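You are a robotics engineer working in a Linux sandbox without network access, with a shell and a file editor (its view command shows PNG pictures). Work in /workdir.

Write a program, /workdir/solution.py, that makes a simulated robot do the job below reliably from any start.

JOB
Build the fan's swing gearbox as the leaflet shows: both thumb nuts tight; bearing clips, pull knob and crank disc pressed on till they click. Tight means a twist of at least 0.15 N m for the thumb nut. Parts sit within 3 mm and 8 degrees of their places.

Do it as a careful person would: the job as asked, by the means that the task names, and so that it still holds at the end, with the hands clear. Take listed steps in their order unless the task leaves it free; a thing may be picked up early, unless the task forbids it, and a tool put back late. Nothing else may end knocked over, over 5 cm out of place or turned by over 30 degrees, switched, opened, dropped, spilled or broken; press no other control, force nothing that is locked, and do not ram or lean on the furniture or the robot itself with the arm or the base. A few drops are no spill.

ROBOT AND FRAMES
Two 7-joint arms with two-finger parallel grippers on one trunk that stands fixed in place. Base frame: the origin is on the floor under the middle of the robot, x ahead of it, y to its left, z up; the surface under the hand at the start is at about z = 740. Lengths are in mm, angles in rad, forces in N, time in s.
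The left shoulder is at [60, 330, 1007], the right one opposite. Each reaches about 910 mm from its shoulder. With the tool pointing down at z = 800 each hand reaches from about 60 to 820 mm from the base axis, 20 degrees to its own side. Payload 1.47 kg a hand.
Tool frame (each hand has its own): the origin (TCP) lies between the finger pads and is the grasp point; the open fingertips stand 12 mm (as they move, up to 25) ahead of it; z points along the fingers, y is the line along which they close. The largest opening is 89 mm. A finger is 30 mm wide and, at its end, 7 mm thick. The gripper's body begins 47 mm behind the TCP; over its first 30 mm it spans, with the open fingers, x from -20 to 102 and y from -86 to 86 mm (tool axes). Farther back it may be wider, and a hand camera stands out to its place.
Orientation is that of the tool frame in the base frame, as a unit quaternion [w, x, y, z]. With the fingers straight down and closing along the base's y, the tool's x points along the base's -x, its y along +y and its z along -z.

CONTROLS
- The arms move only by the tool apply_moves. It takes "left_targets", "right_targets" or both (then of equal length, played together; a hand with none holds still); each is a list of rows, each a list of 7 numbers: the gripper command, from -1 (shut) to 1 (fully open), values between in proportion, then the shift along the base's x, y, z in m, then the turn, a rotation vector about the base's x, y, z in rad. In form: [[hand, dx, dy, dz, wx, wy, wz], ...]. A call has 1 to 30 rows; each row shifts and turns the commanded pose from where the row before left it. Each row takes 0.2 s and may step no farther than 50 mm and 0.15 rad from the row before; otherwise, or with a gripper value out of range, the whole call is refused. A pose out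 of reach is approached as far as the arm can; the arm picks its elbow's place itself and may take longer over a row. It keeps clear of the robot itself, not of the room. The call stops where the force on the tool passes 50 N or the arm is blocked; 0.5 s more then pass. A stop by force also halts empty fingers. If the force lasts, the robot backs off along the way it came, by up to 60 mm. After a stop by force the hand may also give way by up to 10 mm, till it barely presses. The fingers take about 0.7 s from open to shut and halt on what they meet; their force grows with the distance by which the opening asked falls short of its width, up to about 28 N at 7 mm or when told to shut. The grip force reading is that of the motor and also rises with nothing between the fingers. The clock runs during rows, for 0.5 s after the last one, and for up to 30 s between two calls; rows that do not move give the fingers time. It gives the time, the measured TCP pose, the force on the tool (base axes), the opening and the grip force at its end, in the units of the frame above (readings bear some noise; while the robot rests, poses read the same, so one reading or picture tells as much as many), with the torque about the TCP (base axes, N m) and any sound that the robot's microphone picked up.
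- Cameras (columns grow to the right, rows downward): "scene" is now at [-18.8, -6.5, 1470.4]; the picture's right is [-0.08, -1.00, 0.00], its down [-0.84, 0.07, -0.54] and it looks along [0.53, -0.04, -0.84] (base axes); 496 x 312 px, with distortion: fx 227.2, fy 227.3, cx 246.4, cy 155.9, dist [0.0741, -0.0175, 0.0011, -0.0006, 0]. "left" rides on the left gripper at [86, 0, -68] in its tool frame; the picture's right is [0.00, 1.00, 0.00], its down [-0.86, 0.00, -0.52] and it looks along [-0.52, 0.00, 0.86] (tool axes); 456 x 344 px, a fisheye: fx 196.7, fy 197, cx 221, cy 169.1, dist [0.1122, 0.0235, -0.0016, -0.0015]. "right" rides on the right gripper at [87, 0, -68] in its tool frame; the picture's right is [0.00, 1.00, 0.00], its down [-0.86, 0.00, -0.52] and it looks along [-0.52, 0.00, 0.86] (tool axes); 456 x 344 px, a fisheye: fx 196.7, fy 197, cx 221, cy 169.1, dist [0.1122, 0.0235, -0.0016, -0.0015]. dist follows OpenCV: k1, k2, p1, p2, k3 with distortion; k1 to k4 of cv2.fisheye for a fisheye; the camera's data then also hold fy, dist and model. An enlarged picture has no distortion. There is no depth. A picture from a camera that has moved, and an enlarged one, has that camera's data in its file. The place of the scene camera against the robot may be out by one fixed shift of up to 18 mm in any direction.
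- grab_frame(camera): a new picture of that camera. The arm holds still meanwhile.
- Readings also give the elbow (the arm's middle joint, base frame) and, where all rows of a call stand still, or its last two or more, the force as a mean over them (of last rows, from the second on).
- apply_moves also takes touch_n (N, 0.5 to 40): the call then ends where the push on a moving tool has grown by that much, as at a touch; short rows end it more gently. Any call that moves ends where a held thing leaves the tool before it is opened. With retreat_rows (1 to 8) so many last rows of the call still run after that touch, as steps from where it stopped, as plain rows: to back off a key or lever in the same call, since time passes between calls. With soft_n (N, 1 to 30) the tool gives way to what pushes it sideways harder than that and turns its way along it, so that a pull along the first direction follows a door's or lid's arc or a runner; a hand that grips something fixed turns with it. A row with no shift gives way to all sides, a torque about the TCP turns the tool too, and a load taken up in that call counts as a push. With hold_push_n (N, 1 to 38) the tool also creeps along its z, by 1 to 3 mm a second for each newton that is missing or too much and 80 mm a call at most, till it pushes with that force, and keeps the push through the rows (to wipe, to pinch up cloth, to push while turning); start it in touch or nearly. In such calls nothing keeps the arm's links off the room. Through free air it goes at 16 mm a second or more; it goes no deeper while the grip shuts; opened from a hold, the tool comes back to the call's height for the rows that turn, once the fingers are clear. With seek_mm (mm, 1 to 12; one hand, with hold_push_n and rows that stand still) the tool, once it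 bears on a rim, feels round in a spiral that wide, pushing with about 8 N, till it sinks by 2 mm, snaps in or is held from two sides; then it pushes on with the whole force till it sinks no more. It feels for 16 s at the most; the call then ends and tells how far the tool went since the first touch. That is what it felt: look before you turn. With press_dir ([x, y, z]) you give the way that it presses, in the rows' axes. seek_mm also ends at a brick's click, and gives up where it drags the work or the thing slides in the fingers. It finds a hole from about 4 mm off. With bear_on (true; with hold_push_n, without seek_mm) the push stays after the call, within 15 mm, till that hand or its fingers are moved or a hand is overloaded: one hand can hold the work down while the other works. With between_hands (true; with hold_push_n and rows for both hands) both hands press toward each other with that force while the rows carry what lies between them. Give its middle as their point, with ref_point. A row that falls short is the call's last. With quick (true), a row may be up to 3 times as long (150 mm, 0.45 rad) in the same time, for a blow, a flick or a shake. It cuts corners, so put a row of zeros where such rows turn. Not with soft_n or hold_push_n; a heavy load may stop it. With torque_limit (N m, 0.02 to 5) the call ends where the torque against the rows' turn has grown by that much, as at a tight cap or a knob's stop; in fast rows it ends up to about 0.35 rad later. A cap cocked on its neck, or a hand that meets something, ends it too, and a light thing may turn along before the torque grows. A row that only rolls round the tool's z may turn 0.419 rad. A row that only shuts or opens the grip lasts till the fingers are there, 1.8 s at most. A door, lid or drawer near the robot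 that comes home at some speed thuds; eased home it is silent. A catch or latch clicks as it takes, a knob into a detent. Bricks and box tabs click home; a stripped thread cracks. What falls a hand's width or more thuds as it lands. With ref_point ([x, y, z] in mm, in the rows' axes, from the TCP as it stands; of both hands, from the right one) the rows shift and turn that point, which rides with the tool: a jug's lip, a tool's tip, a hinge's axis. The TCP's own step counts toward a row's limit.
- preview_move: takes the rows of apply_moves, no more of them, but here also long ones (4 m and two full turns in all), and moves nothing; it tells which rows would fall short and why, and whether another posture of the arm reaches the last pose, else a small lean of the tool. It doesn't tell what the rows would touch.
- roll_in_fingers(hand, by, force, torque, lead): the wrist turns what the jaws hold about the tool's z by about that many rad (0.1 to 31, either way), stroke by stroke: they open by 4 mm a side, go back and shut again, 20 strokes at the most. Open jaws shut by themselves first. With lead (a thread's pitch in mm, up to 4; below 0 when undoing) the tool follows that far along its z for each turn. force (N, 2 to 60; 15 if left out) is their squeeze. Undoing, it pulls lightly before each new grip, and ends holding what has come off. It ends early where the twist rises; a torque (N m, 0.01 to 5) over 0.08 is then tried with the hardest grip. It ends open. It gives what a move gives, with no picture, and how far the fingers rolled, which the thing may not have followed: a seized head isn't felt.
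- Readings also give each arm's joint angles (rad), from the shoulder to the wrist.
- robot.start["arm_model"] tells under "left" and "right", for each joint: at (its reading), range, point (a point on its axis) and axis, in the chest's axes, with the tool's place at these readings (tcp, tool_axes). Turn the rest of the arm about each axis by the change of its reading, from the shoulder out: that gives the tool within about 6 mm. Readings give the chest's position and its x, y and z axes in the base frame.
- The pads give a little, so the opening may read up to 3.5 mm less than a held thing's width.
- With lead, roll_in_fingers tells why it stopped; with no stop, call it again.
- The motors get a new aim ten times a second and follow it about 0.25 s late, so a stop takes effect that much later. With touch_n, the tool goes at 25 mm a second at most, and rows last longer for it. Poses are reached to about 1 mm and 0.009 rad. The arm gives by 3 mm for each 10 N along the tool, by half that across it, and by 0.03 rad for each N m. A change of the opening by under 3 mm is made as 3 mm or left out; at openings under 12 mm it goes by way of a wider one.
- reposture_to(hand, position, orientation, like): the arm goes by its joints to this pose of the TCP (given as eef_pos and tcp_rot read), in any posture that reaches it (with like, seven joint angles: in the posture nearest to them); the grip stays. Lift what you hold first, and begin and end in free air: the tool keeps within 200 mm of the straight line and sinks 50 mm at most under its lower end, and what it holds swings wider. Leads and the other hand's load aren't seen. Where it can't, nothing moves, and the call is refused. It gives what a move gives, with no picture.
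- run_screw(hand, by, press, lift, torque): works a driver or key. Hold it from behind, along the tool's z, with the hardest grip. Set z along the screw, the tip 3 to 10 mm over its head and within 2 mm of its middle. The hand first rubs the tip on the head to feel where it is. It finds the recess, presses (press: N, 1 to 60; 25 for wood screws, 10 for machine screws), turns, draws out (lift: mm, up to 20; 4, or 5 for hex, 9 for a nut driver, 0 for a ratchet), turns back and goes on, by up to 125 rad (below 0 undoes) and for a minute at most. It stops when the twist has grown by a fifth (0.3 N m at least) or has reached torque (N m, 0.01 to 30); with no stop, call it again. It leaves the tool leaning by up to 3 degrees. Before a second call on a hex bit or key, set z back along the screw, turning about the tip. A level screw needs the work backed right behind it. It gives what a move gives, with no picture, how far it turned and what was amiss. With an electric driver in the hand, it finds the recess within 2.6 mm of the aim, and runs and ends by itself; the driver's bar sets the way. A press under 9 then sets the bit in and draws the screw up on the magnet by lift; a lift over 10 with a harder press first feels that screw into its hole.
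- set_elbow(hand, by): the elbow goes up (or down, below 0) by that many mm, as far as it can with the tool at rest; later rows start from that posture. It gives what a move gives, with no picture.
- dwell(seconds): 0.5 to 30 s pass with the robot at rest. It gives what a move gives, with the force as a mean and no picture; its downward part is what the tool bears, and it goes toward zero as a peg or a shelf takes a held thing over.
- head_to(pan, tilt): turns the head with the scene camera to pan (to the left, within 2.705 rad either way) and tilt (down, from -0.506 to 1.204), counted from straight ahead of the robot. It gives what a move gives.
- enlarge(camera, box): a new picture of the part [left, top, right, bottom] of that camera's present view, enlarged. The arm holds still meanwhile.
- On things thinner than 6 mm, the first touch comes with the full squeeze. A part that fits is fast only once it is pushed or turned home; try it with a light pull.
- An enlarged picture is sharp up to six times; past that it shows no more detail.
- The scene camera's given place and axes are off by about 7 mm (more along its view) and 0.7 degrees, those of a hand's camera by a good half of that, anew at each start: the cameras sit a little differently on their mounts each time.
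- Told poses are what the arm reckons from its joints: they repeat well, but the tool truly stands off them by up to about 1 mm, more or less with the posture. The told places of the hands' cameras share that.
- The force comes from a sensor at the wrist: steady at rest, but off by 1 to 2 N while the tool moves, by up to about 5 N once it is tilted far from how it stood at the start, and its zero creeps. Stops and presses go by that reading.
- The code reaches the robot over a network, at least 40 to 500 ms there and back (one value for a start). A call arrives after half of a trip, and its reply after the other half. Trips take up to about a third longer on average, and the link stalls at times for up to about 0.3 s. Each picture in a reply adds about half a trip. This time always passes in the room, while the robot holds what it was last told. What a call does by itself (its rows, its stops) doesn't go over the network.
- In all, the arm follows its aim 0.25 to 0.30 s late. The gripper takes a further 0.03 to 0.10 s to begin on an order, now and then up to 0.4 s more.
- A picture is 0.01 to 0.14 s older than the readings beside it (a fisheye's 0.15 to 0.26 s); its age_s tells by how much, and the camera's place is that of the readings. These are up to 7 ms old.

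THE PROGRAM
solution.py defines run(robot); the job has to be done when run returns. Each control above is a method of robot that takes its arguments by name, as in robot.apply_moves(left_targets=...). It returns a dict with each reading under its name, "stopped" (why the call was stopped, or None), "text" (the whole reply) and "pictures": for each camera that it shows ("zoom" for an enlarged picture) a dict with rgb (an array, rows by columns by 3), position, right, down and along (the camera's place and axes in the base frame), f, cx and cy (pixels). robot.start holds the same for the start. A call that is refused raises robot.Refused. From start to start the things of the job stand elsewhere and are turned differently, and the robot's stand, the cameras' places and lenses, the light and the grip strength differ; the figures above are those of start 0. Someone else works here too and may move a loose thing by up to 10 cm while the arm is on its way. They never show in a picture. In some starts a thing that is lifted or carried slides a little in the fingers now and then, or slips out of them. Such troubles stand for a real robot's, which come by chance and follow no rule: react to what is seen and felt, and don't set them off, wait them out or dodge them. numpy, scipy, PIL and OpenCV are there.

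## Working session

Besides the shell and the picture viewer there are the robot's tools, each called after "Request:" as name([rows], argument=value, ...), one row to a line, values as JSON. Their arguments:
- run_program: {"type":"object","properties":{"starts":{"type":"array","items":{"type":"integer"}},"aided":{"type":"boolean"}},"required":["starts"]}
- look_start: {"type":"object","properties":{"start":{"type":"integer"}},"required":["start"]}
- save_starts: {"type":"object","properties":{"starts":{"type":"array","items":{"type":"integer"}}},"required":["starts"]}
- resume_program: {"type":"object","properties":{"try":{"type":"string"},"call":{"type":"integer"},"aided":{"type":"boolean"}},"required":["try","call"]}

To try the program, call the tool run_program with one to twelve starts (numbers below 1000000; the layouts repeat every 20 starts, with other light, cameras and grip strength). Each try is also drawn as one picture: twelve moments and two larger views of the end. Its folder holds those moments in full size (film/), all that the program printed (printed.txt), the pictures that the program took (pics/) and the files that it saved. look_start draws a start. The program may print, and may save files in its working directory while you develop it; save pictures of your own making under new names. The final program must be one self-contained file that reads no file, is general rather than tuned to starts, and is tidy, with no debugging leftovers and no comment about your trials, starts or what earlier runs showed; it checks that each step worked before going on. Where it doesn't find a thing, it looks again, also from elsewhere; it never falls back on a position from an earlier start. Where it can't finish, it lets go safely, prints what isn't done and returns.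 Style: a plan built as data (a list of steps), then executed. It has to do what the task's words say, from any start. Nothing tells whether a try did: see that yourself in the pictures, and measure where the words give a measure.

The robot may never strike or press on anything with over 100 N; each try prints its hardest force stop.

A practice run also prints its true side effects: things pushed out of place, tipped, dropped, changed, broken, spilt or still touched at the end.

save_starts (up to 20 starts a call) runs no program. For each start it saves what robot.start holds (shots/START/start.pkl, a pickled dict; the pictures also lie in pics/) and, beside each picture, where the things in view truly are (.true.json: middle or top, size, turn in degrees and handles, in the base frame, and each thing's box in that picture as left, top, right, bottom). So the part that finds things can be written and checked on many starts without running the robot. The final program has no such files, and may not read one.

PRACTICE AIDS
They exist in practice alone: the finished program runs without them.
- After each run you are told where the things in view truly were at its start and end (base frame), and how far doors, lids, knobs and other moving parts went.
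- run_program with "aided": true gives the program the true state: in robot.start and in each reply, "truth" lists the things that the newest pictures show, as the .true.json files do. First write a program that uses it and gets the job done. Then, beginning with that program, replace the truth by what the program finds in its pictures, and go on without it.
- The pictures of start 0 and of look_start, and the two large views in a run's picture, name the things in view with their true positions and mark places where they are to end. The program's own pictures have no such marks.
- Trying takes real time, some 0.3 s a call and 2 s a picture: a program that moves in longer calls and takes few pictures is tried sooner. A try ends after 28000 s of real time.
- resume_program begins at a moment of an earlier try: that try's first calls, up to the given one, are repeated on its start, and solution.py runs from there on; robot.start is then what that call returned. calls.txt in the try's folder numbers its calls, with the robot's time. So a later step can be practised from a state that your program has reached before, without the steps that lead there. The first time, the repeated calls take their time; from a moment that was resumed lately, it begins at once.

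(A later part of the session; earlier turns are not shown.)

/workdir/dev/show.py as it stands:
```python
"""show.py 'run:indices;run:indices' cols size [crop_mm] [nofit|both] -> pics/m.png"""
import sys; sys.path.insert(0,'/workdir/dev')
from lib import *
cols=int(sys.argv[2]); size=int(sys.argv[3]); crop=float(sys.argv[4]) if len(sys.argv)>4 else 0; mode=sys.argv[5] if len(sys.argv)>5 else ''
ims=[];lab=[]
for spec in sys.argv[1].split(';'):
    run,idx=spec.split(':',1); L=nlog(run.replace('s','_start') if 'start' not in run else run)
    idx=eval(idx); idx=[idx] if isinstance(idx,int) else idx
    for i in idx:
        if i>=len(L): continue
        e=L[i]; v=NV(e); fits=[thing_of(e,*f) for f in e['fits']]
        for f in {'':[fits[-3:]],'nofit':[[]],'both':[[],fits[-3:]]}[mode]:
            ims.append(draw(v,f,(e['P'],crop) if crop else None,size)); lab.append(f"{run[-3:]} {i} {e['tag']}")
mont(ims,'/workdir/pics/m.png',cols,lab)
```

Request:
run_program(starts=[100,101,104,108,112,113,117,119], aided=true)

```text
start 100: the program ran to its end; ended at 3069 s after 1309 calls; force stops 0; side effects: gb lid is still touched; picture: runs/025_start100/film.png
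truly, at the start (base frame, mm): steel worm middle [498.0, 210.0, 753.0], turned -137.0 degrees; long steel axle middle [562.0, 209.0, 775.0], turned -90.0 degrees; long steel axle middle [562.0, 165.0, 775.0], turned -90.0 degrees; white worm wheel middle [298.0, -33.0, 756.0], turned 173.0 degrees; yellow double gear middle [418.0, 13.0, 760.0], turned 26.0 degrees; gear spacer middle [418.0, 80.0, 756.0], turned -167.0 degrees; large red gear middle [352.0, -195.0, 757.0], turned -90.0 degrees; clutch sleeve middle [271.0, 23.0, 749.0], turned -90.0 degrees; gear cover middle [464.0, -275.0, 761.0], turned -8.0 degrees; bearing clip middle [412.0, -119.0, 752.0], turned -126.0 degrees; bearing clip middle [513.0, 323.0, 752.0], turned -143.0 degrees; thumb nut middle [640.0, -142.0, 746.0], turned -89.0 degrees; thumb nut middle [552.0, -36.0, 754.0], turned 124.0 degrees; pull knob middle [324.0, -102.0, 758.0], turned -137.0 degrees; crank disc middle [571.0, -134.0, 757.0], turned -93.0 degrees; gear case middle [487.0, -50.0, 774.0], turned -90.0 degrees
truly, at the end (base frame, mm): steel worm middle [486.0, -2.0, 762.0], turned -90.0 degrees; short brass axle middle [486.0, -47.0, 767.0], turned 56.0 degrees; white worm wheel middle [487.0, -23.0, 766.0], turned -158.0 degrees; yellow double gear middle [487.0, -47.0, 770.0], turned 26.0 degrees; gear spacer middle [487.0, -74.0, 766.0], turned -66.0 degrees; large red gear middle [487.0, -74.0, 779.0], turned 85.0 degrees; clutch sleeve middle [487.0, -22.0, 779.0], turned -4.0 degrees; gear cover middle [380.0, 560.0, 1001.0], turned -69.0 degrees; bearing clip middle [505.0, -2.0, 768.0], turned -90.0 degrees; bearing clip middle [467.0, -2.0, 768.0], turned 90.0 degrees; thumb nut middle [640.0, -142.0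, 746.0], turned -89.0 degrees; thumb nut middle [552.0, -36.0, 754.0], turned 124.0 degrees; pull knob middle [383.0, -40.0, 758.0], turned -45.0 degrees; crank disc middle [571.0, -134.0, 757.0], turned -93.0 degrees; white plug middle [543.0, 525.0, 746.0], turned 90.0 degrees; red plug middle [543.0, 483.0, 746.0], turned 90.0 degrees

start 101: the program ran to its end; ended at 2523 s after 1111 calls; force stops 0; side effects: gb lid is still touched; picture: runs/025_start101/film.png
truly, at the start (base frame, mm): steel worm middle [446.0, 81.0, 753.0], turned -109.0 degrees; long steel axle middle [612.0, 309.0, 775.0], turned -90.0 degrees; long steel axle middle [612.0, 265.0, 775.0], turned -90.0 degrees; white worm wheel middle [632.0, 32.0, 756.0], turned 45.0 degrees; yellow double gear middle [692.0, 166.0, 752.0], turned -18.0 degrees; gear spacer middle [432.0, 423.0, 756.0], turned -83.0 degrees; large red gear middle [402.0, -95.0, 757.0], turned -90.0 degrees; clutch sleeve middle [313.0, 16.0, 747.0], turned -85.0 degrees; gear cover middle [587.0, -175.0, 761.0], turned -90.0 degrees; bearing clip middle [668.0, 309.0, 752.0], turned 151.0 degrees; bearing clip middle [352.0, 201.0, 752.0], turned -146.0 degrees; thumb nut middle [644.0, -146.0, 754.0], turned 168.0 degrees; thumb nut middle [320.0, -289.0, 750.0], turned 69.0 degrees; pull knob middle [456.0, -211.0, 758.0], turned -102.0 degrees; crank disc middle [514.0, -98.0, 757.0], turned 89.0 degrees; blue work board middle [502.0, 50.0, 750.0], turned -90.0 degrees
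truly, at the end (base frame, mm): steel worm middle [538.0, 96.0, 762.0], turned 90.0 degrees; white worm wheel middle [537.0, 75.0, 766.0], turned 29.0 degrees; yellow double gear middle [537.0, 51.0, 770.0], turned -107.0 degrees; gear spacer middle [537.0, 24.0, 766.0], turned 111.0 degrees; large red gear middle [537.0, 24.0, 779.0], turned -75.0 degrees; clutch sleeve middle [537.0, 75.0, 779.0], turned -22.0 degrees; gear cover middle [380.0, -561.0, 1001.0], turned -111.0 degrees; bearing clip middle [556.0, 96.0, 768.0], turned -90.0 degrees; bearing clip middle [518.0, 96.0, 768.0], turned 90.0 degrees; thumb nut middle [644.0, -146.0, 754.0], turned 168.0 degrees; thumb nut middle [319.0, -289.0, 749.0], turned 69.0 degrees; pull knob middle [459.0, -212.0, 758.0], turned -13.0 degrees; crank disc middle [514.0, -98.0, 757.0], turned 89.0 degrees; purple plug middle [593.0, 541.0, 746.0], turned 90.0 degrees; red plug middle [593.0, 583.0, 746.0], turned 90.0 degrees; white plug middle [593.0, 625.0, 746.0], turned 90.0 degrees

start 104: the program ran to its end; ended at 1661 s after 864 calls; force stops 0; side effects: gb lid is still touched; picture: runs/025_start104/film.png
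truly, at the start (base frame, mm): steel worm middle [660.0, 331.0, 753.0], turned 58.0 degrees; long steel axle middle [612.0, 259.0, 775.0], turned -90.0 degrees; long steel axle middle [612.0, 215.0, 775.0], turned -90.0 degrees; white worm wheel middle [312.0, 233.0, 752.0], turned -6.0 degrees; yellow double gear middle [428.0, -32.0, 760.0], turned -84.0 degrees; gear spacer middle [367.0, 328.0, 756.0], turned 147.0 degrees; large red gear middle [402.0, -145.0, 757.0], turned -90.0 degrees; gear cover middle [561.0, -321.0, 761.0], turned 84.0 degrees; bearing clip middle [592.0, 325.0, 752.0], turned 149.0 degrees; bearing clip middle [362.0, 147.0, 752.0], turned -84.0 degrees; thumb nut middle [609.0, -12.0, 754.0], turned -139.0 degrees; thumb nut middle [338.0, -124.0, 754.0], turned 28.0 degrees; pull knob middle [673.0, -84.0, 758.0], turned -57.0 degrees; crank disc middle [486.0, -334.0, 757.0], turned -155.0 degrees; blue work board middle [502.0, 0.0, 750.0], turned -90.0 degrees; gear case middle [537.0, 0.0, 774.0], turned -90.0 degrees
truly, at the end (base frame, mm): steel worm middle [538.0, 46.0, 762.0], turned 89.0 degrees; white worm wheel middle [538.0, 25.0, 766.0], turned -105.0 degrees; yellow double gear middle [538.0, 2.0, 770.0], turned -70.0 degrees; gear spacer middle [538.0, -25.0, 766.0], turned 42.0 degrees; large red gear middle [538.0, -25.0, 779.0], turned 151.0 degrees; gear cover middle [380.0, -560.0, 1000.0], turned 69.0 degrees; bearing clip middle [519.0, 46.0, 768.0], turned 90.0 degrees; bearing clip middle [557.0, 46.0, 768.0], turned -90.0 degrees; thumb nut middle [609.0, -12.0, 754.0], turned -139.0 degrees; thumb nut middle [338.0, -124.0, 754.0], turned 28.0 degrees; pull knob middle [675.0, -83.0, 758.0], turned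 32.0 degrees; crank disc middle [486.0, -334.0, 757.0], turned -155.0 degrees; white plug middle [593.0, 575.0, 746.0], turned 90.0 degrees; red plug middle [593.0, 533.0, 746.0], turned 90.0 degrees; purple plug middle [593.0, 491.0, 746.0], turned 90.0 degrees; white lead middle [712.0, 575.0, 743.0]

start 108: the program ran to its end; ended at 815 s after 456 calls; force stops 0; side effects: gb axle is still touched; picture: runs/025_start108/film.png
truly, at the start (base frame, mm): steel worm middle [551.0, 1.0, 753.0], turned -87.0 degrees; long steel axle middle [512.0, 259.0, 775.0], turned -90.0 degrees; short brass axle middle [512.0, 171.0, 765.0], turned -90.0 degrees; long steel axle middle [512.0, 215.0, 775.0], turned -90.0 degrees; white worm wheel middle [349.0, 272.0, 756.0], turned -99.0 degrees; yellow double gear middle [258.0, 36.0, 760.0], turned -136.0 degrees; gear spacer middle [573.0, 137.0, 756.0], turned -37.0 degrees; large red gear middle [302.0, -145.0, 757.0], turned -90.0 degrees; clutch sleeve middle [319.0, -55.0, 752.0], turned 57.0 degrees; gear cover middle [356.0, -302.0, 761.0], turned 8.0 degrees; bearing clip middle [454.0, 376.0, 752.0], turned -10.0 degrees; bearing clip middle [542.0, 92.0, 752.0], turned -78.0 degrees; thumb nut middle [568.0, -205.0, 754.0], turned 65.0 degrees; thumb nut middle [458.0, 113.0, 754.0], turned 34.0 degrees; pull knob middle [267.0, -213.0, 758.0], turned -108.0 degrees; crank disc middle [223.0, -263.0, 756.0], turned 128.0 degrees
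truly, at the end (base frame, mm): steel worm middle [433.0, 47.0, 762.0], turned 90.0 degrees; long steel axle middle [512.0, 259.0, 775.0], turned -90.0 degrees; short brass axle middle [381.0, 558.0, 994.0], turned -175.0 degrees; long steel axle middle [512.0, 215.0, 775.0], turned -90.0 degrees; white worm wheel middle [349.0, 272.0, 756.0], turned -99.0 degrees; yellow double gear middle [258.0, 36.0, 760.0], turned -136.0 degrees; gear spacer middle [573.0, 137.0, 756.0], turned -37.0 degrees; large red gear middle [302.0, -145.0, 757.0], turned -90.0 degrees; clutch sleeve middle [319.0, -55.0, 752.0], turned 57.0 degrees; gear cover middle [356.0, -302.0, 761.0], turned 8.0 degrees; bearing clip middle [415.0, 47.0, 768.0], turned 90.0 degrees; bearing clip middle [453.0, 47.0, 768.0], turned -90.0 degrees; thumb nut middle [568.0, -205.0, 754.0], turned 65.0 degrees; thumb nut middle [458.0, 113.0, 754.0], turned 34.0 degrees; pull knob middle [269.0, -214.0, 758.0], turned -20.0 degrees; crank disc middle [222.0, -263.0, 756.0], turned 128.0 degrees

start 112: the program ran to its end; ended at 1165 s after 596 calls; force stops 0; side effects: none; picture: runs/025_start112/film.png
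truly, at the start (base frame, mm): steel worm middle [346.0, 89.0, 753.0], turned 3.0 degrees; long steel axle middle [612.0, 309.0, 775.0], turned -90.0 degrees; long steel axle middle [612.0, 265.0, 775.0], turned -90.0 degrees; white worm wheel middle [661.0, 300.0, 756.0], turned -168.0 degrees; yellow double gear middle [452.0, 384.0, 760.0], turned -89.0 degrees; gear spacer middle [361.0, 301.0, 756.0], turned 72.0 degrees; large red gear middle [402.0, -95.0, 757.0], turned -90.0 degrees; clutch sleeve middle [350.0, -177.0, 752.0], turned -17.0 degrees; gear cover middle [616.0, -151.0, 761.0], turned 16.0 degrees; bearing clip middle [409.0, -42.0, 752.0], turned 166.0 degrees; bearing clip middle [445.0, 149.0, 752.0], turned 88.0 degrees; thumb nut middle [536.0, -283.0, 754.0], turned 22.0 degrees; thumb nut middle [449.0, 25.0, 754.0], turned -106.0 degrees; pull knob middle [599.0, 52.0, 758.0], turned -32.0 degrees; crank disc middle [427.0, -209.0, 757.0], turned 78.0 degrees; blue work board middle [502.0, 50.0, 750.0], turned -90.0 degrees
truly, at the end (base frame, mm): steel worm middle [536.0, 97.0, 762.0], turned 91.0 degrees; long steel axle middle [612.0, 309.0, 775.0], turned -90.0 degrees; long steel axle middle [612.0, 265.0, 775.0], turned -90.0 degrees; white worm wheel middle [661.0, 300.0, 756.0], turned -168.0 degrees; yellow double gear middle [452.0, 384.0, 760.0], turned -89.0 degrees; gear spacer middle [361.0, 301.0, 756.0], turned 72.0 degrees; large red gear middle [402.0, -95.0, 757.0], turned -90.0 degrees; clutch sleeve middle [350.0, -177.0, 752.0], turned -17.0 degrees; gear cover middle [616.0, -151.0, 761.0], turned 16.0 degrees; bearing clip middle [517.0, 96.0, 768.0], turned 90.0 degrees; bearing clip middle [555.0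, 96.0, 768.0], turned -90.0 degrees; thumb nut middle [536.0, -283.0, 754.0], turned 22.0 degrees; thumb nut middle [449.0, 25.0, 754.0], turned -106.0 degrees; pull knob middle [601.0, 54.0, 758.0], turned 58.0 degrees; crank disc middle [427.0, -209.0, 757.0], turned 78.0 degrees; purple plug middle [593.0, 541.0, 746.0], turned 90.0 degrees

start 113: the program ran to its end; ended at 1354 s after 578 calls; force stops 0; side effects: none; picture: runs/025_start113/film.png
truly, at the start (base frame, mm): steel worm middle [577.0, 382.0, 753.0], turned 52.0 degrees; long steel axle middle [662.0, 259.0, 775.0], turned -90.0 degrees; long steel axle middle [662.0, 215.0, 775.0], turned -90.0 degrees; white worm wheel middle [448.0, 356.0, 756.0], turned -95.0 degrees; yellow double gear middle [517.0, -7.0, 760.0], turned 123.0 degrees; gear spacer middle [383.0, 191.0, 756.0], turned 114.0 degrees; large red gear middle [452.0, -145.0, 757.0], turned -90.0 degrees; clutch sleeve middle [694.0, -27.0, 752.0], turned -36.0 degrees; gear cover middle [577.0, -304.0, 761.0], turned 47.0 degrees; bearing clip middle [651.0, 344.0, 752.0], turned 74.0 degrees; bearing clip middle [600.0, 116.0, 752.0], turned -116.0 degrees; thumb nut middle [466.0, 75.0, 754.0], turned 65.0 degrees; thumb nut middle [726.0, -232.0, 754.0], turned -137.0 degrees; pull knob middle [354.0, -106.0, 755.0], turned 164.0 degrees; crank disc middle [505.0, -174.0, 757.0], turned -67.0 degrees; blue work board middle [552.0, 0.0, 750.0], turned -90.0 degrees
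truly, at the end (base frame, mm): steel worm middle [588.0, 47.0, 762.0], turned 89.0 degrees; long steel axle middle [662.0, 259.0, 775.0], turned -90.0 degrees; long steel axle middle [662.0, 215.0, 775.0], turned -90.0 degrees; white worm wheel middle [448.0, 356.0, 756.0], turned -95.0 degrees; yellow double gear middle [517.0, -7.0, 760.0], turned 123.0 degrees; gear spacer middle [383.0, 191.0, 756.0], turned 114.0 degrees; large red gear middle [452.0, -145.0, 757.0], turned -90.0 degrees; clutch sleeve middle [694.0, -27.0, 752.0], turned -36.0 degrees; gear cover middle [577.0, -304.0, 761.0], turned 47.0 degrees; bearing clip middle [569.0, 47.0, 768.0], turned -90.0 degrees; bearing clip middle [607.0, 47.0, 768.0], turned -90.0 degrees; thumb nut middle [466.0, 75.0, 754.0], turned 65.0 degrees; thumb nut middle [726.0, -232.0, 754.0], turned -137.0 degrees; pull knob middle [354.0, -106.0, 755.0], turned 164.0 degrees; crank disc middle [505.0, -174.0, 757.0], turned -67.0 degrees; white plug middle [643.0, 575.0, 746.0], turned 90.0 degrees

start 117: the program ran to its end; ended at 961 s after 548 calls; force stops 0; side effects: gb axle is still touched; picture: runs/025_start117/film.png
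truly, at the start (base frame, mm): steel worm middle [380.0, 36.0, 753.0], turned -112.0 degrees; long steel axle middle [612.0, 159.0, 775.0], turned -90.0 degrees; short brass axle middle [612.0, 71.0, 765.0], turned -90.0 degrees; long steel axle middle [612.0, 115.0, 775.0], turned -90.0 degrees; white worm wheel middle [481.0, 203.0, 756.0], turned -105.0 degrees; yellow double gear middle [444.0, -123.0, 760.0], turned 30.0 degrees; gear spacer middle [311.0, 95.0, 746.0], turned -87.0 degrees; large red gear middle [402.0, -245.0, 757.0], turned -90.0 degrees; clutch sleeve middle [510.0, -277.0, 752.0], turned 169.0 degrees; gear cover middle [622.0, -298.0, 761.0], turned -18.0 degrees; bearing clip middle [574.0, 218.0, 752.0], turned -52.0 degrees; bearing clip middle [411.0, 203.0, 752.0], turned -109.0 degrees; thumb nut middle [366.0, -437.0, 754.0], turned -4.0 degrees; thumb nut middle [560.0, -207.0, 754.0], turned 12.0 degrees; pull knob middle [695.0, -207.0, 750.0], turned -30.0 degrees; crank disc middle [633.0, -196.0, 757.0], turned 118.0 degrees
truly, at the end (base frame, mm): steel worm middle [538.0, -54.0, 762.0], turned 90.0 degrees; short brass axle middle [382.0, 555.0, 994.0], turned 40.0 degrees; white worm wheel middle [481.0, 203.0, 756.0], turned -105.0 degrees; yellow double gear middle [444.0, -123.0, 760.0], turned 30.0 degrees; gear spacer middle [311.0, 95.0, 746.0], turned -87.0 degrees; large red gear middle [402.0, -245.0, 757.0], turned -90.0 degrees; clutch sleeve middle [510.0, -277.0, 752.0], turned 169.0 degrees; gear cover middle [622.0, -298.0, 761.0], turned -18.0 degrees; bearing clip middle [556.0, -54.0, 768.0], turned 90.0 degrees; bearing clip middle [518.0, -54.0, 768.0], turned 90.0 degrees; thumb nut middle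 [366.0, -437.0, 754.0], turned -4.0 degrees; thumb nut middle [560.0, -207.0, 754.0], turned 12.0 degrees; pull knob middle [695.0, -207.0, 750.0], turned -30.0 degrees; crank disc middle [633.0, -196.0, 757.0], turned 118.0 degrees; white plug middle [593.0, 475.0, 746.0], turned 90.0 degrees; red plug middle [593.0, 433.0, 746.0], turned 90.0 degrees

start 119: the program ran to its end; ended at 1436 s after 681 calls; force stops 0; side effects: gb axle is still touched; picture: runs/025_start119/film.png
truly, at the start (base frame, mm): steel worm middle [507.0, 22.0, 753.0], turned 110.0 degrees; long steel axle middle [712.0, 259.0, 775.0], turned -90.0 degrees; long steel axle middle [712.0, 215.0, 775.0], turned -90.0 degrees; white worm wheel middle [499.0, 350.0, 756.0], turned -164.0 degrees; yellow double gear middle [452.0, 116.0, 760.0], turned 65.0 degrees; gear spacer middle [582.0, 193.0, 756.0], turned 173.0 degrees; large red gear middle [502.0, -145.0, 757.0], turned -90.0 degrees; clutch sleeve middle [453.0, -327.0, 752.0], turned -115.0 degrees; gear cover middle [765.0, -69.0, 761.0], turned -100.0 degrees; bearing clip middle [646.0, 338.0, 752.0], turned -116.0 degrees; bearing clip middle [510.0, -37.0, 752.0], turned -49.0 degrees; thumb nut middle [413.0, -23.0, 746.0], turned 104.0 degrees; thumb nut middle [414.0, -208.0, 746.0], turned 7.0 degrees; pull knob middle [549.0, -234.0, 758.0], turned 0.0 degrees; crank disc middle [637.0, -154.0, 757.0], turned -44.0 degrees; blue work board middle [602.0, 0.0, 750.0], turned -90.0 degrees
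truly, at the end (base frame, mm): steel worm middle [639.0, 47.0, 762.0], turned 90.0 degrees; short brass axle middle [383.0, 552.0, 985.0], turned 96.0 degrees; white worm wheel middle [499.0, 350.0, 756.0], turned -164.0 degrees; yellow double gear middle [452.0, 116.0, 760.0], turned 65.0 degrees; gear spacer middle [582.0, 193.0, 756.0], turned 173.0 degrees; large red gear middle [502.0, -145.0, 757.0], turned -90.0 degrees; clutch sleeve middle [453.0, -327.0, 752.0], turned -115.0 degrees; gear cover middle [765.0, -69.0, 761.0], turned -100.0 degrees; bearing clip middle [620.0, 47.0, 768.0], turned -90.0 degrees; bearing clip middle [658.0, 47.0, 768.0], turned 90.0 degrees; thumb nut middle [413.0, -23.0, 746.0], turned 104.0 degrees; thumb nut middle [414.0, -208.0, 746.0], turned 7.0 degrees; pull knob middle [549.0, -236.0, 758.0], turned -90.0 degrees; crank disc middle [637.0, -154.0, 757.0], turned -44.0 degrees; white plug middle [693.0, 575.0, 746.0], turned 90.0 degrees; red plug middle [693.0, 533.0, 746.0], turned 90.0 degrees
```

```bash
cd /workdir; cat > dev/prints.sh <<'EOF'
#!/bin/bash
for d in /workdir/runs/$1*; do echo "== ${d##*/}"; grep "PRINT\|CRASH\|reposture\|^END\| END" $d/out.txt | sed 's/  */ /g; s/PRINT //; s/Trying to //; s/Not done.*//' | cut -c1-${W:-140}; done
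EOF
chmod +x dev/prints.sh; dev/prints.sh 025
```

```text
== 025_start100
 507 c265 v77 put on the first bearing clip: the bearing clip does not go into its seat.
 959 c585 v154 put on the spacer: there is no way to grip the gear spacer.
1051 c629 v171 put on the spacer: there is no way to grip the gear spacer.
1512 c895 v267 put on the cover: the gearbox is not where it was.
1834 c975 v294 put on the cover: the gearbox is not where it was.
2080 c1044 v317 put on the cover: the gearbox is not where it was.
2602 c1187 v371 put on the cover: the gearbox is not where it was.
3060 c1307 v410 put on the cover: the gearbox is not where it was.
3060 c1307 v410 Stopped: 5 attempts to put on the cover failed. 
3069 c1309 v410 END real 4674 cpu 1260
== 025_start101
 476 c225 v71 reposture_to left aim [ 380. 560. 1020.] yaw 124 tilt 21 is [ 380. 560.8 1019. ] yaw 123 tilt 22 [-2.05 1.55 2.16 2.07 -0.94 1
 495 c235 v71 put on the first bearing clip: the left hand does not get to its goal.
 706 c376 v100 put on the second bearing clip: the bearing clip does not go into its seat.
1020 c597 v144 put in the second steel axle: the long steel axle does not go into its seat.
1079 c628 v149 reposture_to left aim [ 380. 560. 1020.] yaw -135 tilt 49 is [ 379.2 559.6 1020.1] yaw -135 tilt 49 [ 0.9 -1.79 -0.87 2.82 -1
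1411 c833 v208 put on the cover: the gearbox is not where it was.
1522 c858 v219 put on the cover: the gearbox is not where it was.
1789 c909 v239 put on the cover: the gearbox is not where it was.
2110 c1010 v278 put on the cover: the gearbox is not where it was.
2512 c1107 v317 put on the cover: the gearbox is not where it was.
2512 c1107 v317 Stopped: 5 attempts to put on the cover failed. 
2523 c1111 v317 END real 3732 cpu 941
== 025_start104
 929 c477 v151 put in the brass axle: the short brass axle is not in its seat.
1124 c605 v185 put on the worm wheel: the white worm wheel is not where it was.
1530 c847 v245 put on the cover: the gearbox is not where it was.
1631 c860 v251 Stopped: the gearbox is nowhere in sight. 
1661 c864 v251 END real 2020 cpu 355
== 025_start108
 787 c438 v118 put in the brass axle: the short brass axle does not go into its seat.
 794 c443 v119 put in the brass axle: the short brass axle cannot be put there as it is held.
 797 c446 v120 put in the brass axle: the short brass axle cannot be put there as it is held.
 800 c449 v121 put in the brass axle: the short brass axle cannot be put there as it is held.
 802 c452 v122 put in the brass axle: the short brass axle cannot be put there as it is held.
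 802 c452 v122 Stopped: 5 attempts to put in the brass axle failed. 
 815 c456 v122 END real 1028 cpu 134
== 025_start112
1161 c595 v191 Stopped: the short brass axle is nowhere in sight. 
1165 c596 v191 END real 1307 cpu 230
== 025_start113
1349 c577 v195 Stopped: the short brass axle is nowhere in sight. 
1354 c578 v195 END real 1543 cpu 290
== 025_start117
 594 c316 v90 reposture_to right aim [ 380. -560. 1020.] yaw 161 tilt 53 is [391.6 149.1 847. ] yaw 161 tilt 53 [-1.62 -0.6 2.83 1.8 -0.93 1
 611 c326 v90 put on the second bearing clip: the right hand does not get to its goal.
 643 c345 v94 reposture_to right aim [ 380. -560. 1020.] yaw 162 tilt 54 is [ 380.6 -560.7 1020.4] yaw 162 tilt 54 [ 0.25 -1.34 -1.08 2.82 -
 660 c355 v94 put on the second bearing clip: the right hand does not get to its goal.
 686 c370 v96 reposture_to right aim [ 380. -560. 1020.] yaw 162 tilt 54 is [ 379.6 -560.5 1019.9] yaw 161 tilt 54 [ 0.25 -1.34 -1.07 2.83 -
 704 c380 v96 put on the second bearing clip: the right hand does not get to its goal.
 937 c532 v123 put in the brass axle: the short brass axle does not go into its seat.
 942 c535 v124 put in the brass axle: the short brass axle cannot be put there as it is held.
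 945 c538 v125 put in the brass axle: the short brass axle cannot be put there as it is held.
 948 c541 v126 put in the brass axle: the short brass axle cannot be put there as it is held.
 950 c544 v127 put in the brass axle: the short brass axle cannot be put there as it is held.
 950 c544 v127 Stopped: 5 attempts to put in the brass axle failed. 
 961 c548 v127 END real 1146 cpu 162
== 025_start119
 203 c87 v29 Looking for the gear cover: a place is out of the cameras' reach.
 238 c101 v35 Looking for the white worm wheel: a place is out of the cameras' reach.
 254 c106 v37 Looking for the white worm wheel: a place is out of the cameras' reach.
 254 c106 v37 Looking for the white worm wheel: a place is out of the cameras' reach.
 292 c120 v41 Looking for the pull knob: a place is out of the cameras' reach.
 327 c130 v45 Looking for the pull knob: a place is out of the cameras' reach.
 327 c130 v45 Looking for the pull knob: a place is out of the cameras' reach.
 371 c150 v53 Looking for the bearing clip: a place is out of the cameras' reach.
 436 c179 v63 Looking for the steel worm: a place is out of the cameras' reach.
 450 c184 v65 Looking for the steel worm: a place is out of the cameras' reach.
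 482 c202 v73 Looking for the gear spacer: a place is out of the cameras' reach.
 599 c263 v89 put on the first bearing clip: the bearing clip slipped from the fingers.
 604 c266 v90 Looking for the gear cover: a place is out of the cameras' reach.
 766 c349 v105 put on the first bearing clip: the bearing clip does not go into its seat.
 773 c354 v106 Looking for the gear cover: a place is out of the cameras' reach.
 784 c360 v108 Looking for the short brass axle: a place is out of the cameras' reach.
 784 c360 v108 Looking for the short brass axle: a place is out of the cameras' reach.
 784 c360 v108 Looking for the short brass axle: a place is out of the cameras' reach.
1066 c518 v146 Looking for the gear cover: a place is out of the cameras' reach.
1099 c534 v150 Looking for the short brass axle: a place is out of the cameras' reach.
1167 c569 v165 Looking for the gear cover: a place is out of the cameras' reach.
1167 c569 v165 Looking for the gear cover: a place is out of the cameras' reach.
1224 c589 v173 Looking for the white worm wheel: a place is out of the cameras' reach.
1224 c589 v173 Looking for the white worm wheel: a place is out of the cameras' reach.
1242 c596 v175 Looking for the white worm wheel: a place is out of the cameras' reach.
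1242 c596 v175 Looking for the white worm wheel: a place is out of the cameras' reach.
1423 c676 v202 Stopped: row 2 steps farther than a row can; nothing moved. 
1436 c680 v202 END real 1536 cpu 238
```

```bash
cd /workdir && cat > dev/rng.sh <<'EOF'
#!/bin/bash
# rng.sh run t0 t1 [grep -v pattern]
awk -v a=$2 -v b=$3 '$1>=a && $1<=b' /workdir/runs/${1/s/_start}/out.txt | grep -v "${4:-ZZZZ}" | sed 's/  */ /g; s/\[ /[/g; s/ c[0-9]* / /' | cut -c1-${W:-150}
EOF
chmod +x dev/rng.sh; dev/rng.sh 025s100 420 507 | head -30; echo; dev/rng.sh 025s101 620 706 | head -24; echo;  dev/rng.sh 025s108 670 790 | head -28
```

```text
 420 v68 feel TOUCH part [-47.1 1. 21.3] low 16.4 miss [-0.2 -0.4 4.7] F [0. 0.3 -0.3]
 423 v68 feel TOUCH part [-45.2 -0.9 20.2] low 15.3 miss [0.3 -0.1 3.6] F [-0.2 0.2 0.2]
 431 v70 track measure gearbox at [487.1 -50.6 774.4] lean 0 yaw -90.0 err [0.1 -0.6 0.4] ev [0.72 0.93 2851.04] moved [0.11 -0.51 -0.1 ]
 431 v70 MEASURE steel worm True miss [-0.3 -0.7 0.6] ang 0.5 ev [0.4 0.05 283.45] err [0.4 -0.8 0.1]
 431 v70 STEP put on the first bearing clip real 586 cpu 117
 431 v70 grasp bearing clip 4.60 right w19 o33 pitch -30 tip [-10.9 0. 1.8] tool [397.4 -109.1 775.7] yaw 144 tilt 60 0.6s
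 446 v71 track glance bearing clip at [412.2 -118.6 752.3] lean 90 yaw -216.5 err [0.2 0.4 0.3] ev [0.64 0.35 125.29] moved [0.69 0.98 0. ]
 452 v71 feel free tips [71.1 -72.2 25.6] miss [-0.3 -0.9 -0. ] F [0.7 -0.7 0.3]
 452 v72 track glance bearing clip at [412.3 -118.8 752.3] lean 90 yaw -216.5 err [0.3 0.2 0.3] ev [0.67 0.66 121.75] moved [0.1 -0.25 0. ]
 454 v72 feel free tips [71.1 -72.1 15.5] miss [-0.3 -0.6 -0.1] F [0.2 -0.8 0.1]
 456 v72 opening 18.8 asked 11.6
 461 v73 load [0.1 0. 0.1] pitch -0.0 [0.77 0.49 80.13] err [0.6 -0.2 -0.2]
 461 v73 goal [529.4 -4.1 786.5] yaw -180 tilt -30 lean 0 0.0s
 465 v74 track glance gearbox at [487.4 -49.2 774.4] lean 0 yaw -89.9 err ? ev [0.69 0.97 2281.67] moved [0.39 1.36 -0.07]
 469 v75 load [0.2 -0. 0.2] pitch -0.0 [0.78 0.87 80.15] err [-0.2 -0.1 0. ]
 473 v75 feel free part [-46.2 19.3 29.8] low 24.0 miss [0.3 -0.4 0.2] F [0.4 0. -0.1]
 473 v76 track glance gearbox at [487.8 -49.4 774.3] lean 0 yaw -90.1 err [0.8 0.6 0.3] ev [0.55 0.57 1638.24] moved [0.37 -0.17 -0.14]
 473 v77 load [-0.1 -0. -0.1] pitch -0.0 [0.79 0.81 80.14] err [0.6 -0. -0.1]
 476 v77 feel TOUCH part [-46.7 19.7 25. ] low 19.1 miss [0.7 0.3 6.4] F [0.2 0. 0.3]
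 479 v77 feel TOUCH part [-46.7 18.6 24.9] low 19.0 miss [-0.4 -0.1 6.3] F [0. -0.3 -0.3]
 481 v77 feel TOUCH part [-45.8 19.2 24.9] low 19.0 miss [0.2 -0.3 6.3] F [0. -0.2 0.3]
 484 v77 feel TOUCH part [-46.5 19.1 24.7] low 18.8 miss [0.1 -0.6 6.1] F [0.2 0.2 0.6]
 486 v77 feel TOUCH part [-46.5 19.1 24.7] low 18.8 miss [0.1 0.8 6.1] F [0. -0.1 0.3]
 489 v77 feel TOUCH part [-46.8 18.4 24.5] low 18.6 miss [-0.6 -0.7 5.9] F [0.2 -0.1 0.1]
 491 v77 feel TOUCH part [-46. 19.7 24.7] low 18.8 miss [0.5 0.6 6.3] F [-0.2 0. 0.1]
 494 v77 feel TOUCH part [-47.8 18.5 24.3] low 18.4 miss [-0.5 -0. 5.7] F [0.2 0. 0.7]
 496 v77 feel TOUCH part [-44.7 19.2 24.5] low 18.6 miss [0.2 -0.3 5.9] F [0. -0.1 0.5]
 499 v77 feel TOUCH part [-47.9 19.4 24.3] low 18.4 miss [0.4 -0.4 5.7] F [0.2 -0.1 0.6]
 502 v77 feel TOUCH part [-45. 18.8 24.4] low 18.5 miss [-0.3 0.5 6. ] F [0.2 0. 0.1]
 504 v77 feel TOUCH part [-48.3 19.3 24.4] low 18.6 miss [0.3 -0.3 5.8] F [0.2 0.1 0.2]

 620 v91 feel TOUCH tips [-45.3 18.8 27.7] miss [-0.2 -1.2 4.7] F [-0.9 -0.3 1.2]
 621 v91 force [-2.8 1.2 6.5] tips [-45.2 19. 27.6]
 622 v91 force [-5.2 1.8 12.1] tips [-45.2 19.2 27.5]
 624 v91 force [-6.7 3.2 19.1] tips [-45.1 19.4 27.3]
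 625 v91 force [-7.3 3.2 23.3] tips [-45. 19.4 27.2]
 626 v91 HEARD heard: snap
 626 v91 force [-8.9 4.8 29.3] tips [-45.2 19.3 26.4]
 633 v93 track measure gearbox at [537.3 49.7 774.4] lean 0 yaw -90.1 err [0.3 -0.3 0.4] ev [0.67 0.97 2643.41] moved [0.75 -0.11 -0.06]
 633 v93 MEASURE bearing clip True miss [-0. -0.5 1.1] ang 1.1 ev [0.77 0.81 167.06] err [-0. 0.1 1. ]
 633 v93 STEP put on the second bearing clip real 778 cpu 147
 633 v93 grasp bearing clip 7.48 left w19 o33 pitch -30 tip [-11.4 0. 2.6] tool [341.6 216.4 776.2] yaw 124 tilt 60 0.2s
 633 v93 grasp bearing clip none 0.0s
 642 v94 track glance bearing clip at [351.4 201. 752.3] lean 90 yaw -236.5 err [-0.6 -0. 0.3] ev [0.71 0.69 125.76] moved [-0.46 -0.07 0. ]
 651 v94 feel free tips [-147.8 -185.3 25. ] miss [-0.5 -0.6 -0.4] F [-1. 0.1 0.7]
 651 v95 track glance bearing clip at [352. 201.1 752.3] lean 90 yaw -236.4 err [0. 0.1 0.3] ev [0.69 0.33 119.92] moved [0.67 0.08 0. ]
 652 v95 feel free tips [-148.6 -184.4 15. ] miss [-0.1 0.1 -0.9] F [-1.3 0.1 0.5]
 654 v95 opening 18.7 asked 11.6
 657 v96 load [-0. 0. -0.] pitch 0.0 [0.8 0.41 78.6 ] err [-0.4 0. -0.1]
 657 v96 goal [495.3 96.2 787.6] yaw -0 tilt -30 lean 0 0.0s
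 666 v97 track glance gearbox at [537.8 49.6 774.5] lean 0 yaw -90.2 err [0.8 -0.4 0.5] ev [0.73 0.97 2269.01] moved [0.49 -0.13 0.01]
 669 v98 load [-0.2 -0.1 -0.3] pitch -0.0 [0.82 0.5 79.98] err [0.2 0.4 0.6]
 673 v98 feel free part [-46.5 -18.5 29.3] low 23.4 miss [0.5 -0. -0.2] F [-1.1 -0.3 0.6]
 673 v99 track glance gearbox at [537.4 49.7 774.5] lean 0 yaw -90.2 err ? ev [0.64 0.5 1645.8 ] moved [-0.45 0.16 -0.04]
 673 v100 load [0.2 -0. 0.2] pitch -0.0 [0.78 0.48 78.65] err [0.4 0.1 0. ]

 672 v102 track measure gearbox at [436.1 0.4 774.6] lean 0 yaw -89.4 err ? ev [0.61 0.64 2575. ] moved [-0. 0.5 0.07]
 672 v102 MEASURE bearing clip True miss [0.1 0.3 1.4] ang 0.6 ev [0.79 0.89 222.44] err [-0.1 -0.5 -0.4]
 672 v102 STEP press the second bearing clip home real 817 cpu 125
 679 v103 track glance gearbox at [436.2 0.2 774.5] lean 0 yaw -89.5 err ? ev [0.79 0.96 2287.09] moved [0.09 -0.18 -0.02]
 682 v104 track glance gearbox at [436.1 0. 774.6] lean 0 yaw -89.4 err ? ev [0.69 0.81 2044.51] moved [-0.07 -0.14 0.1 ]
 685 v104 feel free tips [-45.7 -19.4 31.9] miss [-0.4 -0.8 0.8] F [-0.3 -0.3 0.8]
 687 v104 feel TOUCH tips [-46.2 -19. 28. ] miss [-0. -0.3 4.9] F [0. -0.1 1.3]
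 688 v104 force [-1.3 2.1 7.5] tips [-46.1 -18.9 27.8]
 689 v104 force [-2.9 5. 14.5] tips [-45.9 -18.7 27.7]
 690 v104 force [-2.6 4.9 20. ] tips [-45.9 -18.7 27.6]
 692 v104 HEARD heard: snap
 692 v104 force [-3.9 5.3 24.4] tips [-46.2 -19.2 26.4]
 701 v106 track measure gearbox at [436.3 -0.1 774.6] lean 0 yaw -89.4 err ? ev [0.64 0.72 2384.33] moved [0.18 -0.17 0.04]
 701 v106 MEASURE bearing clip True miss [0. -0. 0.4] ang 0.8 ev [0.77 0.87 165.75] err [-0.2 0.1 0.6]
 701 v106 STEP put in the brass axle real 854 cpu 126
 706 v108 locate short brass axle at [427.2 52.4 789. ] lean 90 yaw -0.0 err [-84.8 -118.6 24. ] ev [0.51 0.06 178.84] merit 1.7 no 1.9s
 713 v109 track review gearbox at [436.3 -0.3 774.6] lean 0 yaw -89.4 err ? ev [0.67 0.78 2350.93] moved [-0.01 -0.2 0. ]
 713 v109 track review thumb nut at [457.9 112.7 754.4] lean 0 yaw 0.0 err [-0.1 -0.3 0.4] ev [0.82 0.85 157.64] moved [-0.95 1.04 0. ]
 713 v109 track review clutch sleeve at [319.2 -55.1 752.5] lean 0 yaw -12.7 err [0.2 -0.1 0.5] ev [0.78 0.91 152.81] moved [-0.3 0.84 0. ]
 713 v109 track review gear spacer at [573.3 136.7 756.4] lean 0 yaw -184.1 err [0.3 -0.3 0.4] ev [0.7 0.73 124.24] moved [-0.25 1. 0. ]
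 721 v111 locate short brass axle at [507.3 169.3 766.8] lean 17 yaw 20.3 err [-4.7 -1.7 1.8] ev [0.53 0.53 138.7 ] merit 4.0 OK 0.6s
 721 v111 grasp short brass axle 0.79 left w6 o20 pitch -7 tip [1. 0. 18.6] tool [512.5 171.2 792.3] yaw 20 tilt 10 0.4s
 726 v112 track glance short brass axle at [507.3 169.2 766.8] lean 17 yaw 19.4 err [-4.7 -1.8 1.8] ev [0.57 0.35 69.21] moved [0.01 -0.09 0. ]
 733 v112 feel free tips [-169. 74.4 41.9] miss [0.4 -0.2 -0.2] F [0.1 -0.2 0.7]
 733 v113 track glance short brass axle at [507.2 169.3 766.8] lean 17 yaw 19.7 err [-4.8 -1.7 1.8] ev [0.49 0.59 75.68] moved [-0.13 0.04 0. ]
 735 v113 feel free tips [-169.3 74.2 19.5] miss [0.3 0.1 -0.2] F [0.3 -0.2 0.7]
 736 v113 opening 6.0 asked 0
 739 v114 load [-1.7 -0.1 -3.1] pitch -19.4 [0.62 0.62 33.44] err [-2.4 -1.3 4.3]
```

```bash
cd /workdir && grep -h -A12 "goal .* tilt .* lean 0 " runs/02[45]*/out.txt | grep "goal\|feel TOUCH part \[-4[4-8]" | grep -B1 "TOUCH part \[-4[4-8].* -\?[12][0-9]\.[0-9 ]  *2" | grep -v "^--" | sed 's/  */ /g; s/ c[0-9]* / /; s/miss.*//; s/goal \[.*\] //' | paste -sd' ' | sed 's/ [0-9]* v[0-9]* yaw/\nyaw/g; s/ [0-9]* v[0-9]* feel TOUCH part//g' | cut -c1-170; python3 dev/show.py '025s100:76,77;025s101:99,100' 4 380 0 nofit
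```

```text
yaw -180 tilt -30 lean 0 0.0s  [-45.7 18.9 24.4] low 18.5   [-46.7 19.8 24.3] low 18.3   [-46.5 18.3 24.3] low 18.4   [-45.4 18.7 24.2] low 18.2   [-47.5 19.2 24.6] low 1
yaw -0 tilt -2 lean 0 0.0s  [-46.7 19.4 20.9] low 14.9  
yaw 0 tilt -1 lean 0 0.0s  [-46.6 -19. 22.5] low 16.5  
yaw 0 tilt -1 lean 0 0.0s  [-46.1 19.4 23.9] low 17.9   [-46.4 17.3 20.9] low 14.9  
yaw 178 tilt -1 lean 0 0.0s  [-46.2 -18.7 21.6] low 15.7  
yaw 0 tilt -1 lean 0 0.0s  [-45.8 19. 23.9] low 18.0  
yaw -0 tilt -1 lean 0 0.0s  [-46.5 -18.7 21.9] low 16.0  
yaw 0 tilt -1 lean 0 0.0s  [-47. 19.3 20.7] low 14.7  
yaw -3 tilt -1 lean 0 0.0s  [-46.8 -18.9 22.7] low 16.7  
yaw 180 tilt -30 lean 0 0.0s  [-46.6 18.9 21.7] low 15.8  
yaw -0 tilt -30 lean 0 0.0s  [-46.6 -19.4 22.6] low 16.7  
yaw 0 tilt -1 lean 0 0.0s  [-46.3 19.2 21.3] low 15.3  
yaw 0 tilt -3 lean 0 0.0s  [-46.5 -18.5 21.8] low 15.9  
yaw -180 tilt -30 lean 0 0.0s  [-46.7 19.7 25. ] low 19.1   [-46.7 18.6 24.9] low 19.0   [-45.8 19.2 24.9] low 19.0   [-46.5 19.1 24.7] low 18.8   [-46.5 19.1 24.7] low 1
yaw 0 tilt -0 lean 0 0.0s  [-46.6 18.9 21.9] low 16.0  
yaw 0 tilt -30 lean 0 0.0s  [-46.5 -18.4 21.9] low 16.0  
yaw -0 tilt -0 lean 0 0.0s  [-46.3 18.9 22.1] low 16.2  
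yaw -0 tilt -30 lean 0 0.0s  [-46.1 -19.3 25.1] low 19.2   [-47.2 -18.6 25. ] low 19.0   [-45.7 -19.3 25.1] low 19.2   [-47.3 -19.1 25. ] low 19.2   [-45.8 -18.8 25. ] lo
yaw -0 tilt -0 lean 0 0.0s  [-46.3 -18.2 25. ] low 19.2   [-46.7 -19.4 21.8] low 16.0  
yaw -180 tilt -30 lean 0 0.0s  [-46.5 19. 21.8] low 15.9  
yaw 0 tilt -30 lean 0 0.0s  [-46.1 -18.5 22.5] low 16.6  
yaw -0 tilt -0 lean 0 0.0s  [-46.6 18.6 21.6] low 15.7  
yaw 0 tilt -30 lean 0 0.0s  [-46.7 -19. 21.8] low 15.9  
yaw -0 tilt -0 lean 0 0.0s  [-47. 19.2 24.8] low 18.9   [-46. 18.5 21.5] low 15.6  
yaw 0 tilt -30 lean 0 0.0s  [-46.5 -19.1 22.1] low 16.2  
yaw 0 tilt -0 lean 0 0.0s  [-47. 19.6 21.6] low 15.8  
yaw -0 tilt -0 lean 0 0.0s  [-45.5 -18.7 25. ] low 19.1   [-46.6 -18.5 21.8] low 16.0  
yaw -0 tilt -0 lean 0 0.0s  [-46.6 18.7 21.3] low 15.4  
yaw 0 tilt -0 lean 0 0.0s  [-46.6 -19.1 25.2] low 19.3   [-46.7 -18.8 25.2] low 19.3   [-46. -18.9 24.8] low 18.8   [-46.7 -19.3 25.2] low 19.4   [-46.2 -19.1 21.9] low 1
yaw 0 tilt -0 lean 0 0.0s  [-46.2 19.1 26.3] low 20.4   [-47. 19.6 23. ] low 17.1   [-45.8 18.7 26. ] low 20.2   [-46.9 18.9 22.9] low 17.1   [-45.9 19.2 26. ] low 20.2  
yaw -0 tilt -0 lean 0 0.0s  [-46.6 19.1 21.4] low 15.6  
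yaw -0 tilt -0 lean 0 0.0s [-45.7 -19. 25.8] low 19.9  [-46.5 -19.1 22.5] low 16.6 
```

View /workdir/pics/m.png

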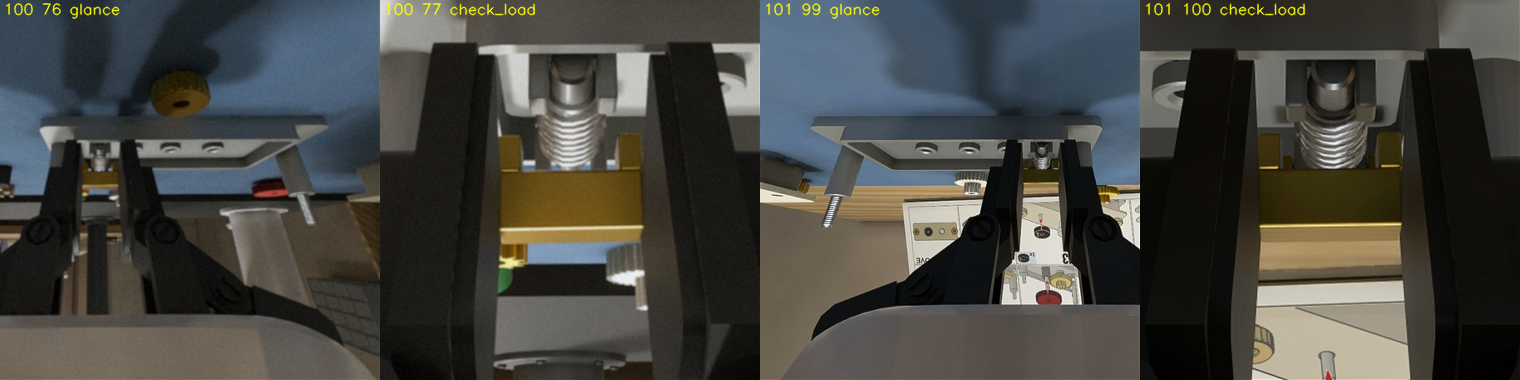

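```bash
cd /workdir && dev/rng.sh 025s117 840 905 "review\|feel free" | grep -A22 "STEP put in the brass"; echo; dev/rng.sh 025s101 930 1020 "review\|feel free" | grep -A15 "STEP put in the second"; grep -c . runs/025*/out.txt > /dev/null; grep "SURVEY" runs/025*/out.txt | sed 's/board.*//; s/runs.025_start//; s/.out.txt//' | awk '$2<600'
```

```text
 864 v116 STEP put in the brass axle real 1008 cpu 157
 864 v116 grasp short brass axle 0.85 left w6 o20 pitch -7 tip [1. 0. 18.6] tool [609.6 72.2 791.1] yaw 155 tilt 15 1.1s
 874 v117 track glance short brass axle at [617.4 69.4 766.2] lean 22 yaw -206.2 err [5.4 -1.6 1.2] ev [0.45 0.36 74.61] moved [0.63 0.57 0. ]
 879 v118 track glance short brass axle at [618.1 69.3 766.2] lean 22 yaw -206.1 err [6.1 -1.7 1.2] ev [0.46 0.54 80.18] moved [0.68 -0.13 0. ]
 882 v118 opening 6.0 asked 0
 887 v119 load [0.1 0. 0.1] pitch -0.0 [0.3 0.2 31.73] err [6. -2.1 1.3]
 887 v119 goal [537.4 -95.9 792.9] yaw -90 tilt -7 lean 0 0.0s
 892 v120 track glance gearbox at [537.9 -99.5 774.4] lean 0 yaw -90.1 err ? ev [0.7 0.97 2189.13] moved [0.47 -0.09 -0.13]
 897 v121 load [-2.8 -0.1 -3. ] pitch -23.9 [0.46 0.53 33.44] err [0.3 5.3 1.3]
 902 v122 track glance gearbox at [537.4 -99. 774.3] lean 0 yaw -90.1 err ? ev [0.63 0.91 1526.3 ] moved [-0.43 0.5 -0.05]
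 902 v123 load [-0.3 -0. -0.3] pitch 0.0 [0.47 0.54 32.83] err [0.9 3.9 3.6]
 905 v123 feel TOUCH part [-1.6 0.4 30.4] low 13.4 miss [0.5 -0.1 13.9] F [-1.2 0.6 0.3]

 941 v137 STEP put in the second steel axle real 1157 cpu 166
 941 v137 grasp long steel axle 0.63 left w6 o20 pitch -0 tip [0. 0. 36.5] tool [611.8 308.5 809.1] yaw 30 tilt -0 0.7s
 954 v138 track glance long steel axle at [612.6 308.8 775. ] lean 0 yaw 30.0 err [0.6 -0.2 -0. ] ev [0.69 0.42 59.4 ] moved [0.79 0.3 0. ]
 957 v139 track glance long steel axle at [612.5 309.1 775. ] lean 0 yaw 30.0 err [0.5 0.1 -0. ] ev [0.73 0.44 90.65] moved [-0.14 0.3 0. ]
 960 v139 opening 5.9 asked 0
 963 v140 load [-0.1 0. -0.1] pitch 0.0 [0.59 0.46 35.02] err [0.2 0. -0.5]
 963 v140 goal [537.2 23. 811.8] yaw -90 tilt -0 lean 0 0.0s
 974 v141 track glance gearbox at [537.6 48.8 776.1] lean 0 yaw -90.0 err ? ev [0.73 0.98 2178.61] moved [0.37 -0.28 0.04]
 977 v142 load [0. -0. 0.] pitch 0.0 [0.62 0.03 34.94] err [-0.3 -0.7 0.2]
 981 v143 track glance gearbox at [537.3 49.1 776. ] lean 0 yaw -89.9 err ? ev [0.69 0.98 1886.29] moved [-0.29 0.35 -0.04]
 981 v144 load [-0.2 0. -0.2] pitch 0.0 [0.59 0.02 34.82] err [-0.5 -1.2 -0.3]
 984 v144 feel TOUCH part [26. 0.2 35.7] low 8.7 miss [0.2 -0.6 9.2] F [-0.3 -0.1 1.1]
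 986 v144 feel TOUCH part [24.1 -0.2 35.6] low 8.6 miss [-0.2 0.1 9.1] F [-0.1 -0.2 1. ]
 989 v144 feel TOUCH part [25.4 -0.1 34.9] low 7.9 miss [-0.1 0.8 8.4] F [0.2 0.5 0.9]
 992 v144 feel TOUCH part [25.4 -0.2 35.3] low 8.3 miss [1. -0.1 8.8] F [0. 0.3 1.4]
 994 v144 feel TOUCH part [25.3 0.3 35. ] low 8.0 miss [-0.8 0.1 8.5] F [-0.1 0. 1.1]
100: 365 c166 v61 SURVEY missing [] 
101: 400 c177 v61 SURVEY missing ['short brass axle'] 
104: 407 c168 v61 SURVEY missing ['short brass axle'] 
108: 393 c184 v65 SURVEY missing ['short brass axle'] 
112: 385 c175 v63 SURVEY missing ['short brass axle'] 
113: 451 c163 v61 SURVEY missing ['short brass axle'] 
117: 381 c180 v61 SURVEY missing ['short brass axle'] 
119: 506 c213 v77 SURVEY missing ['gear cover'] 
```

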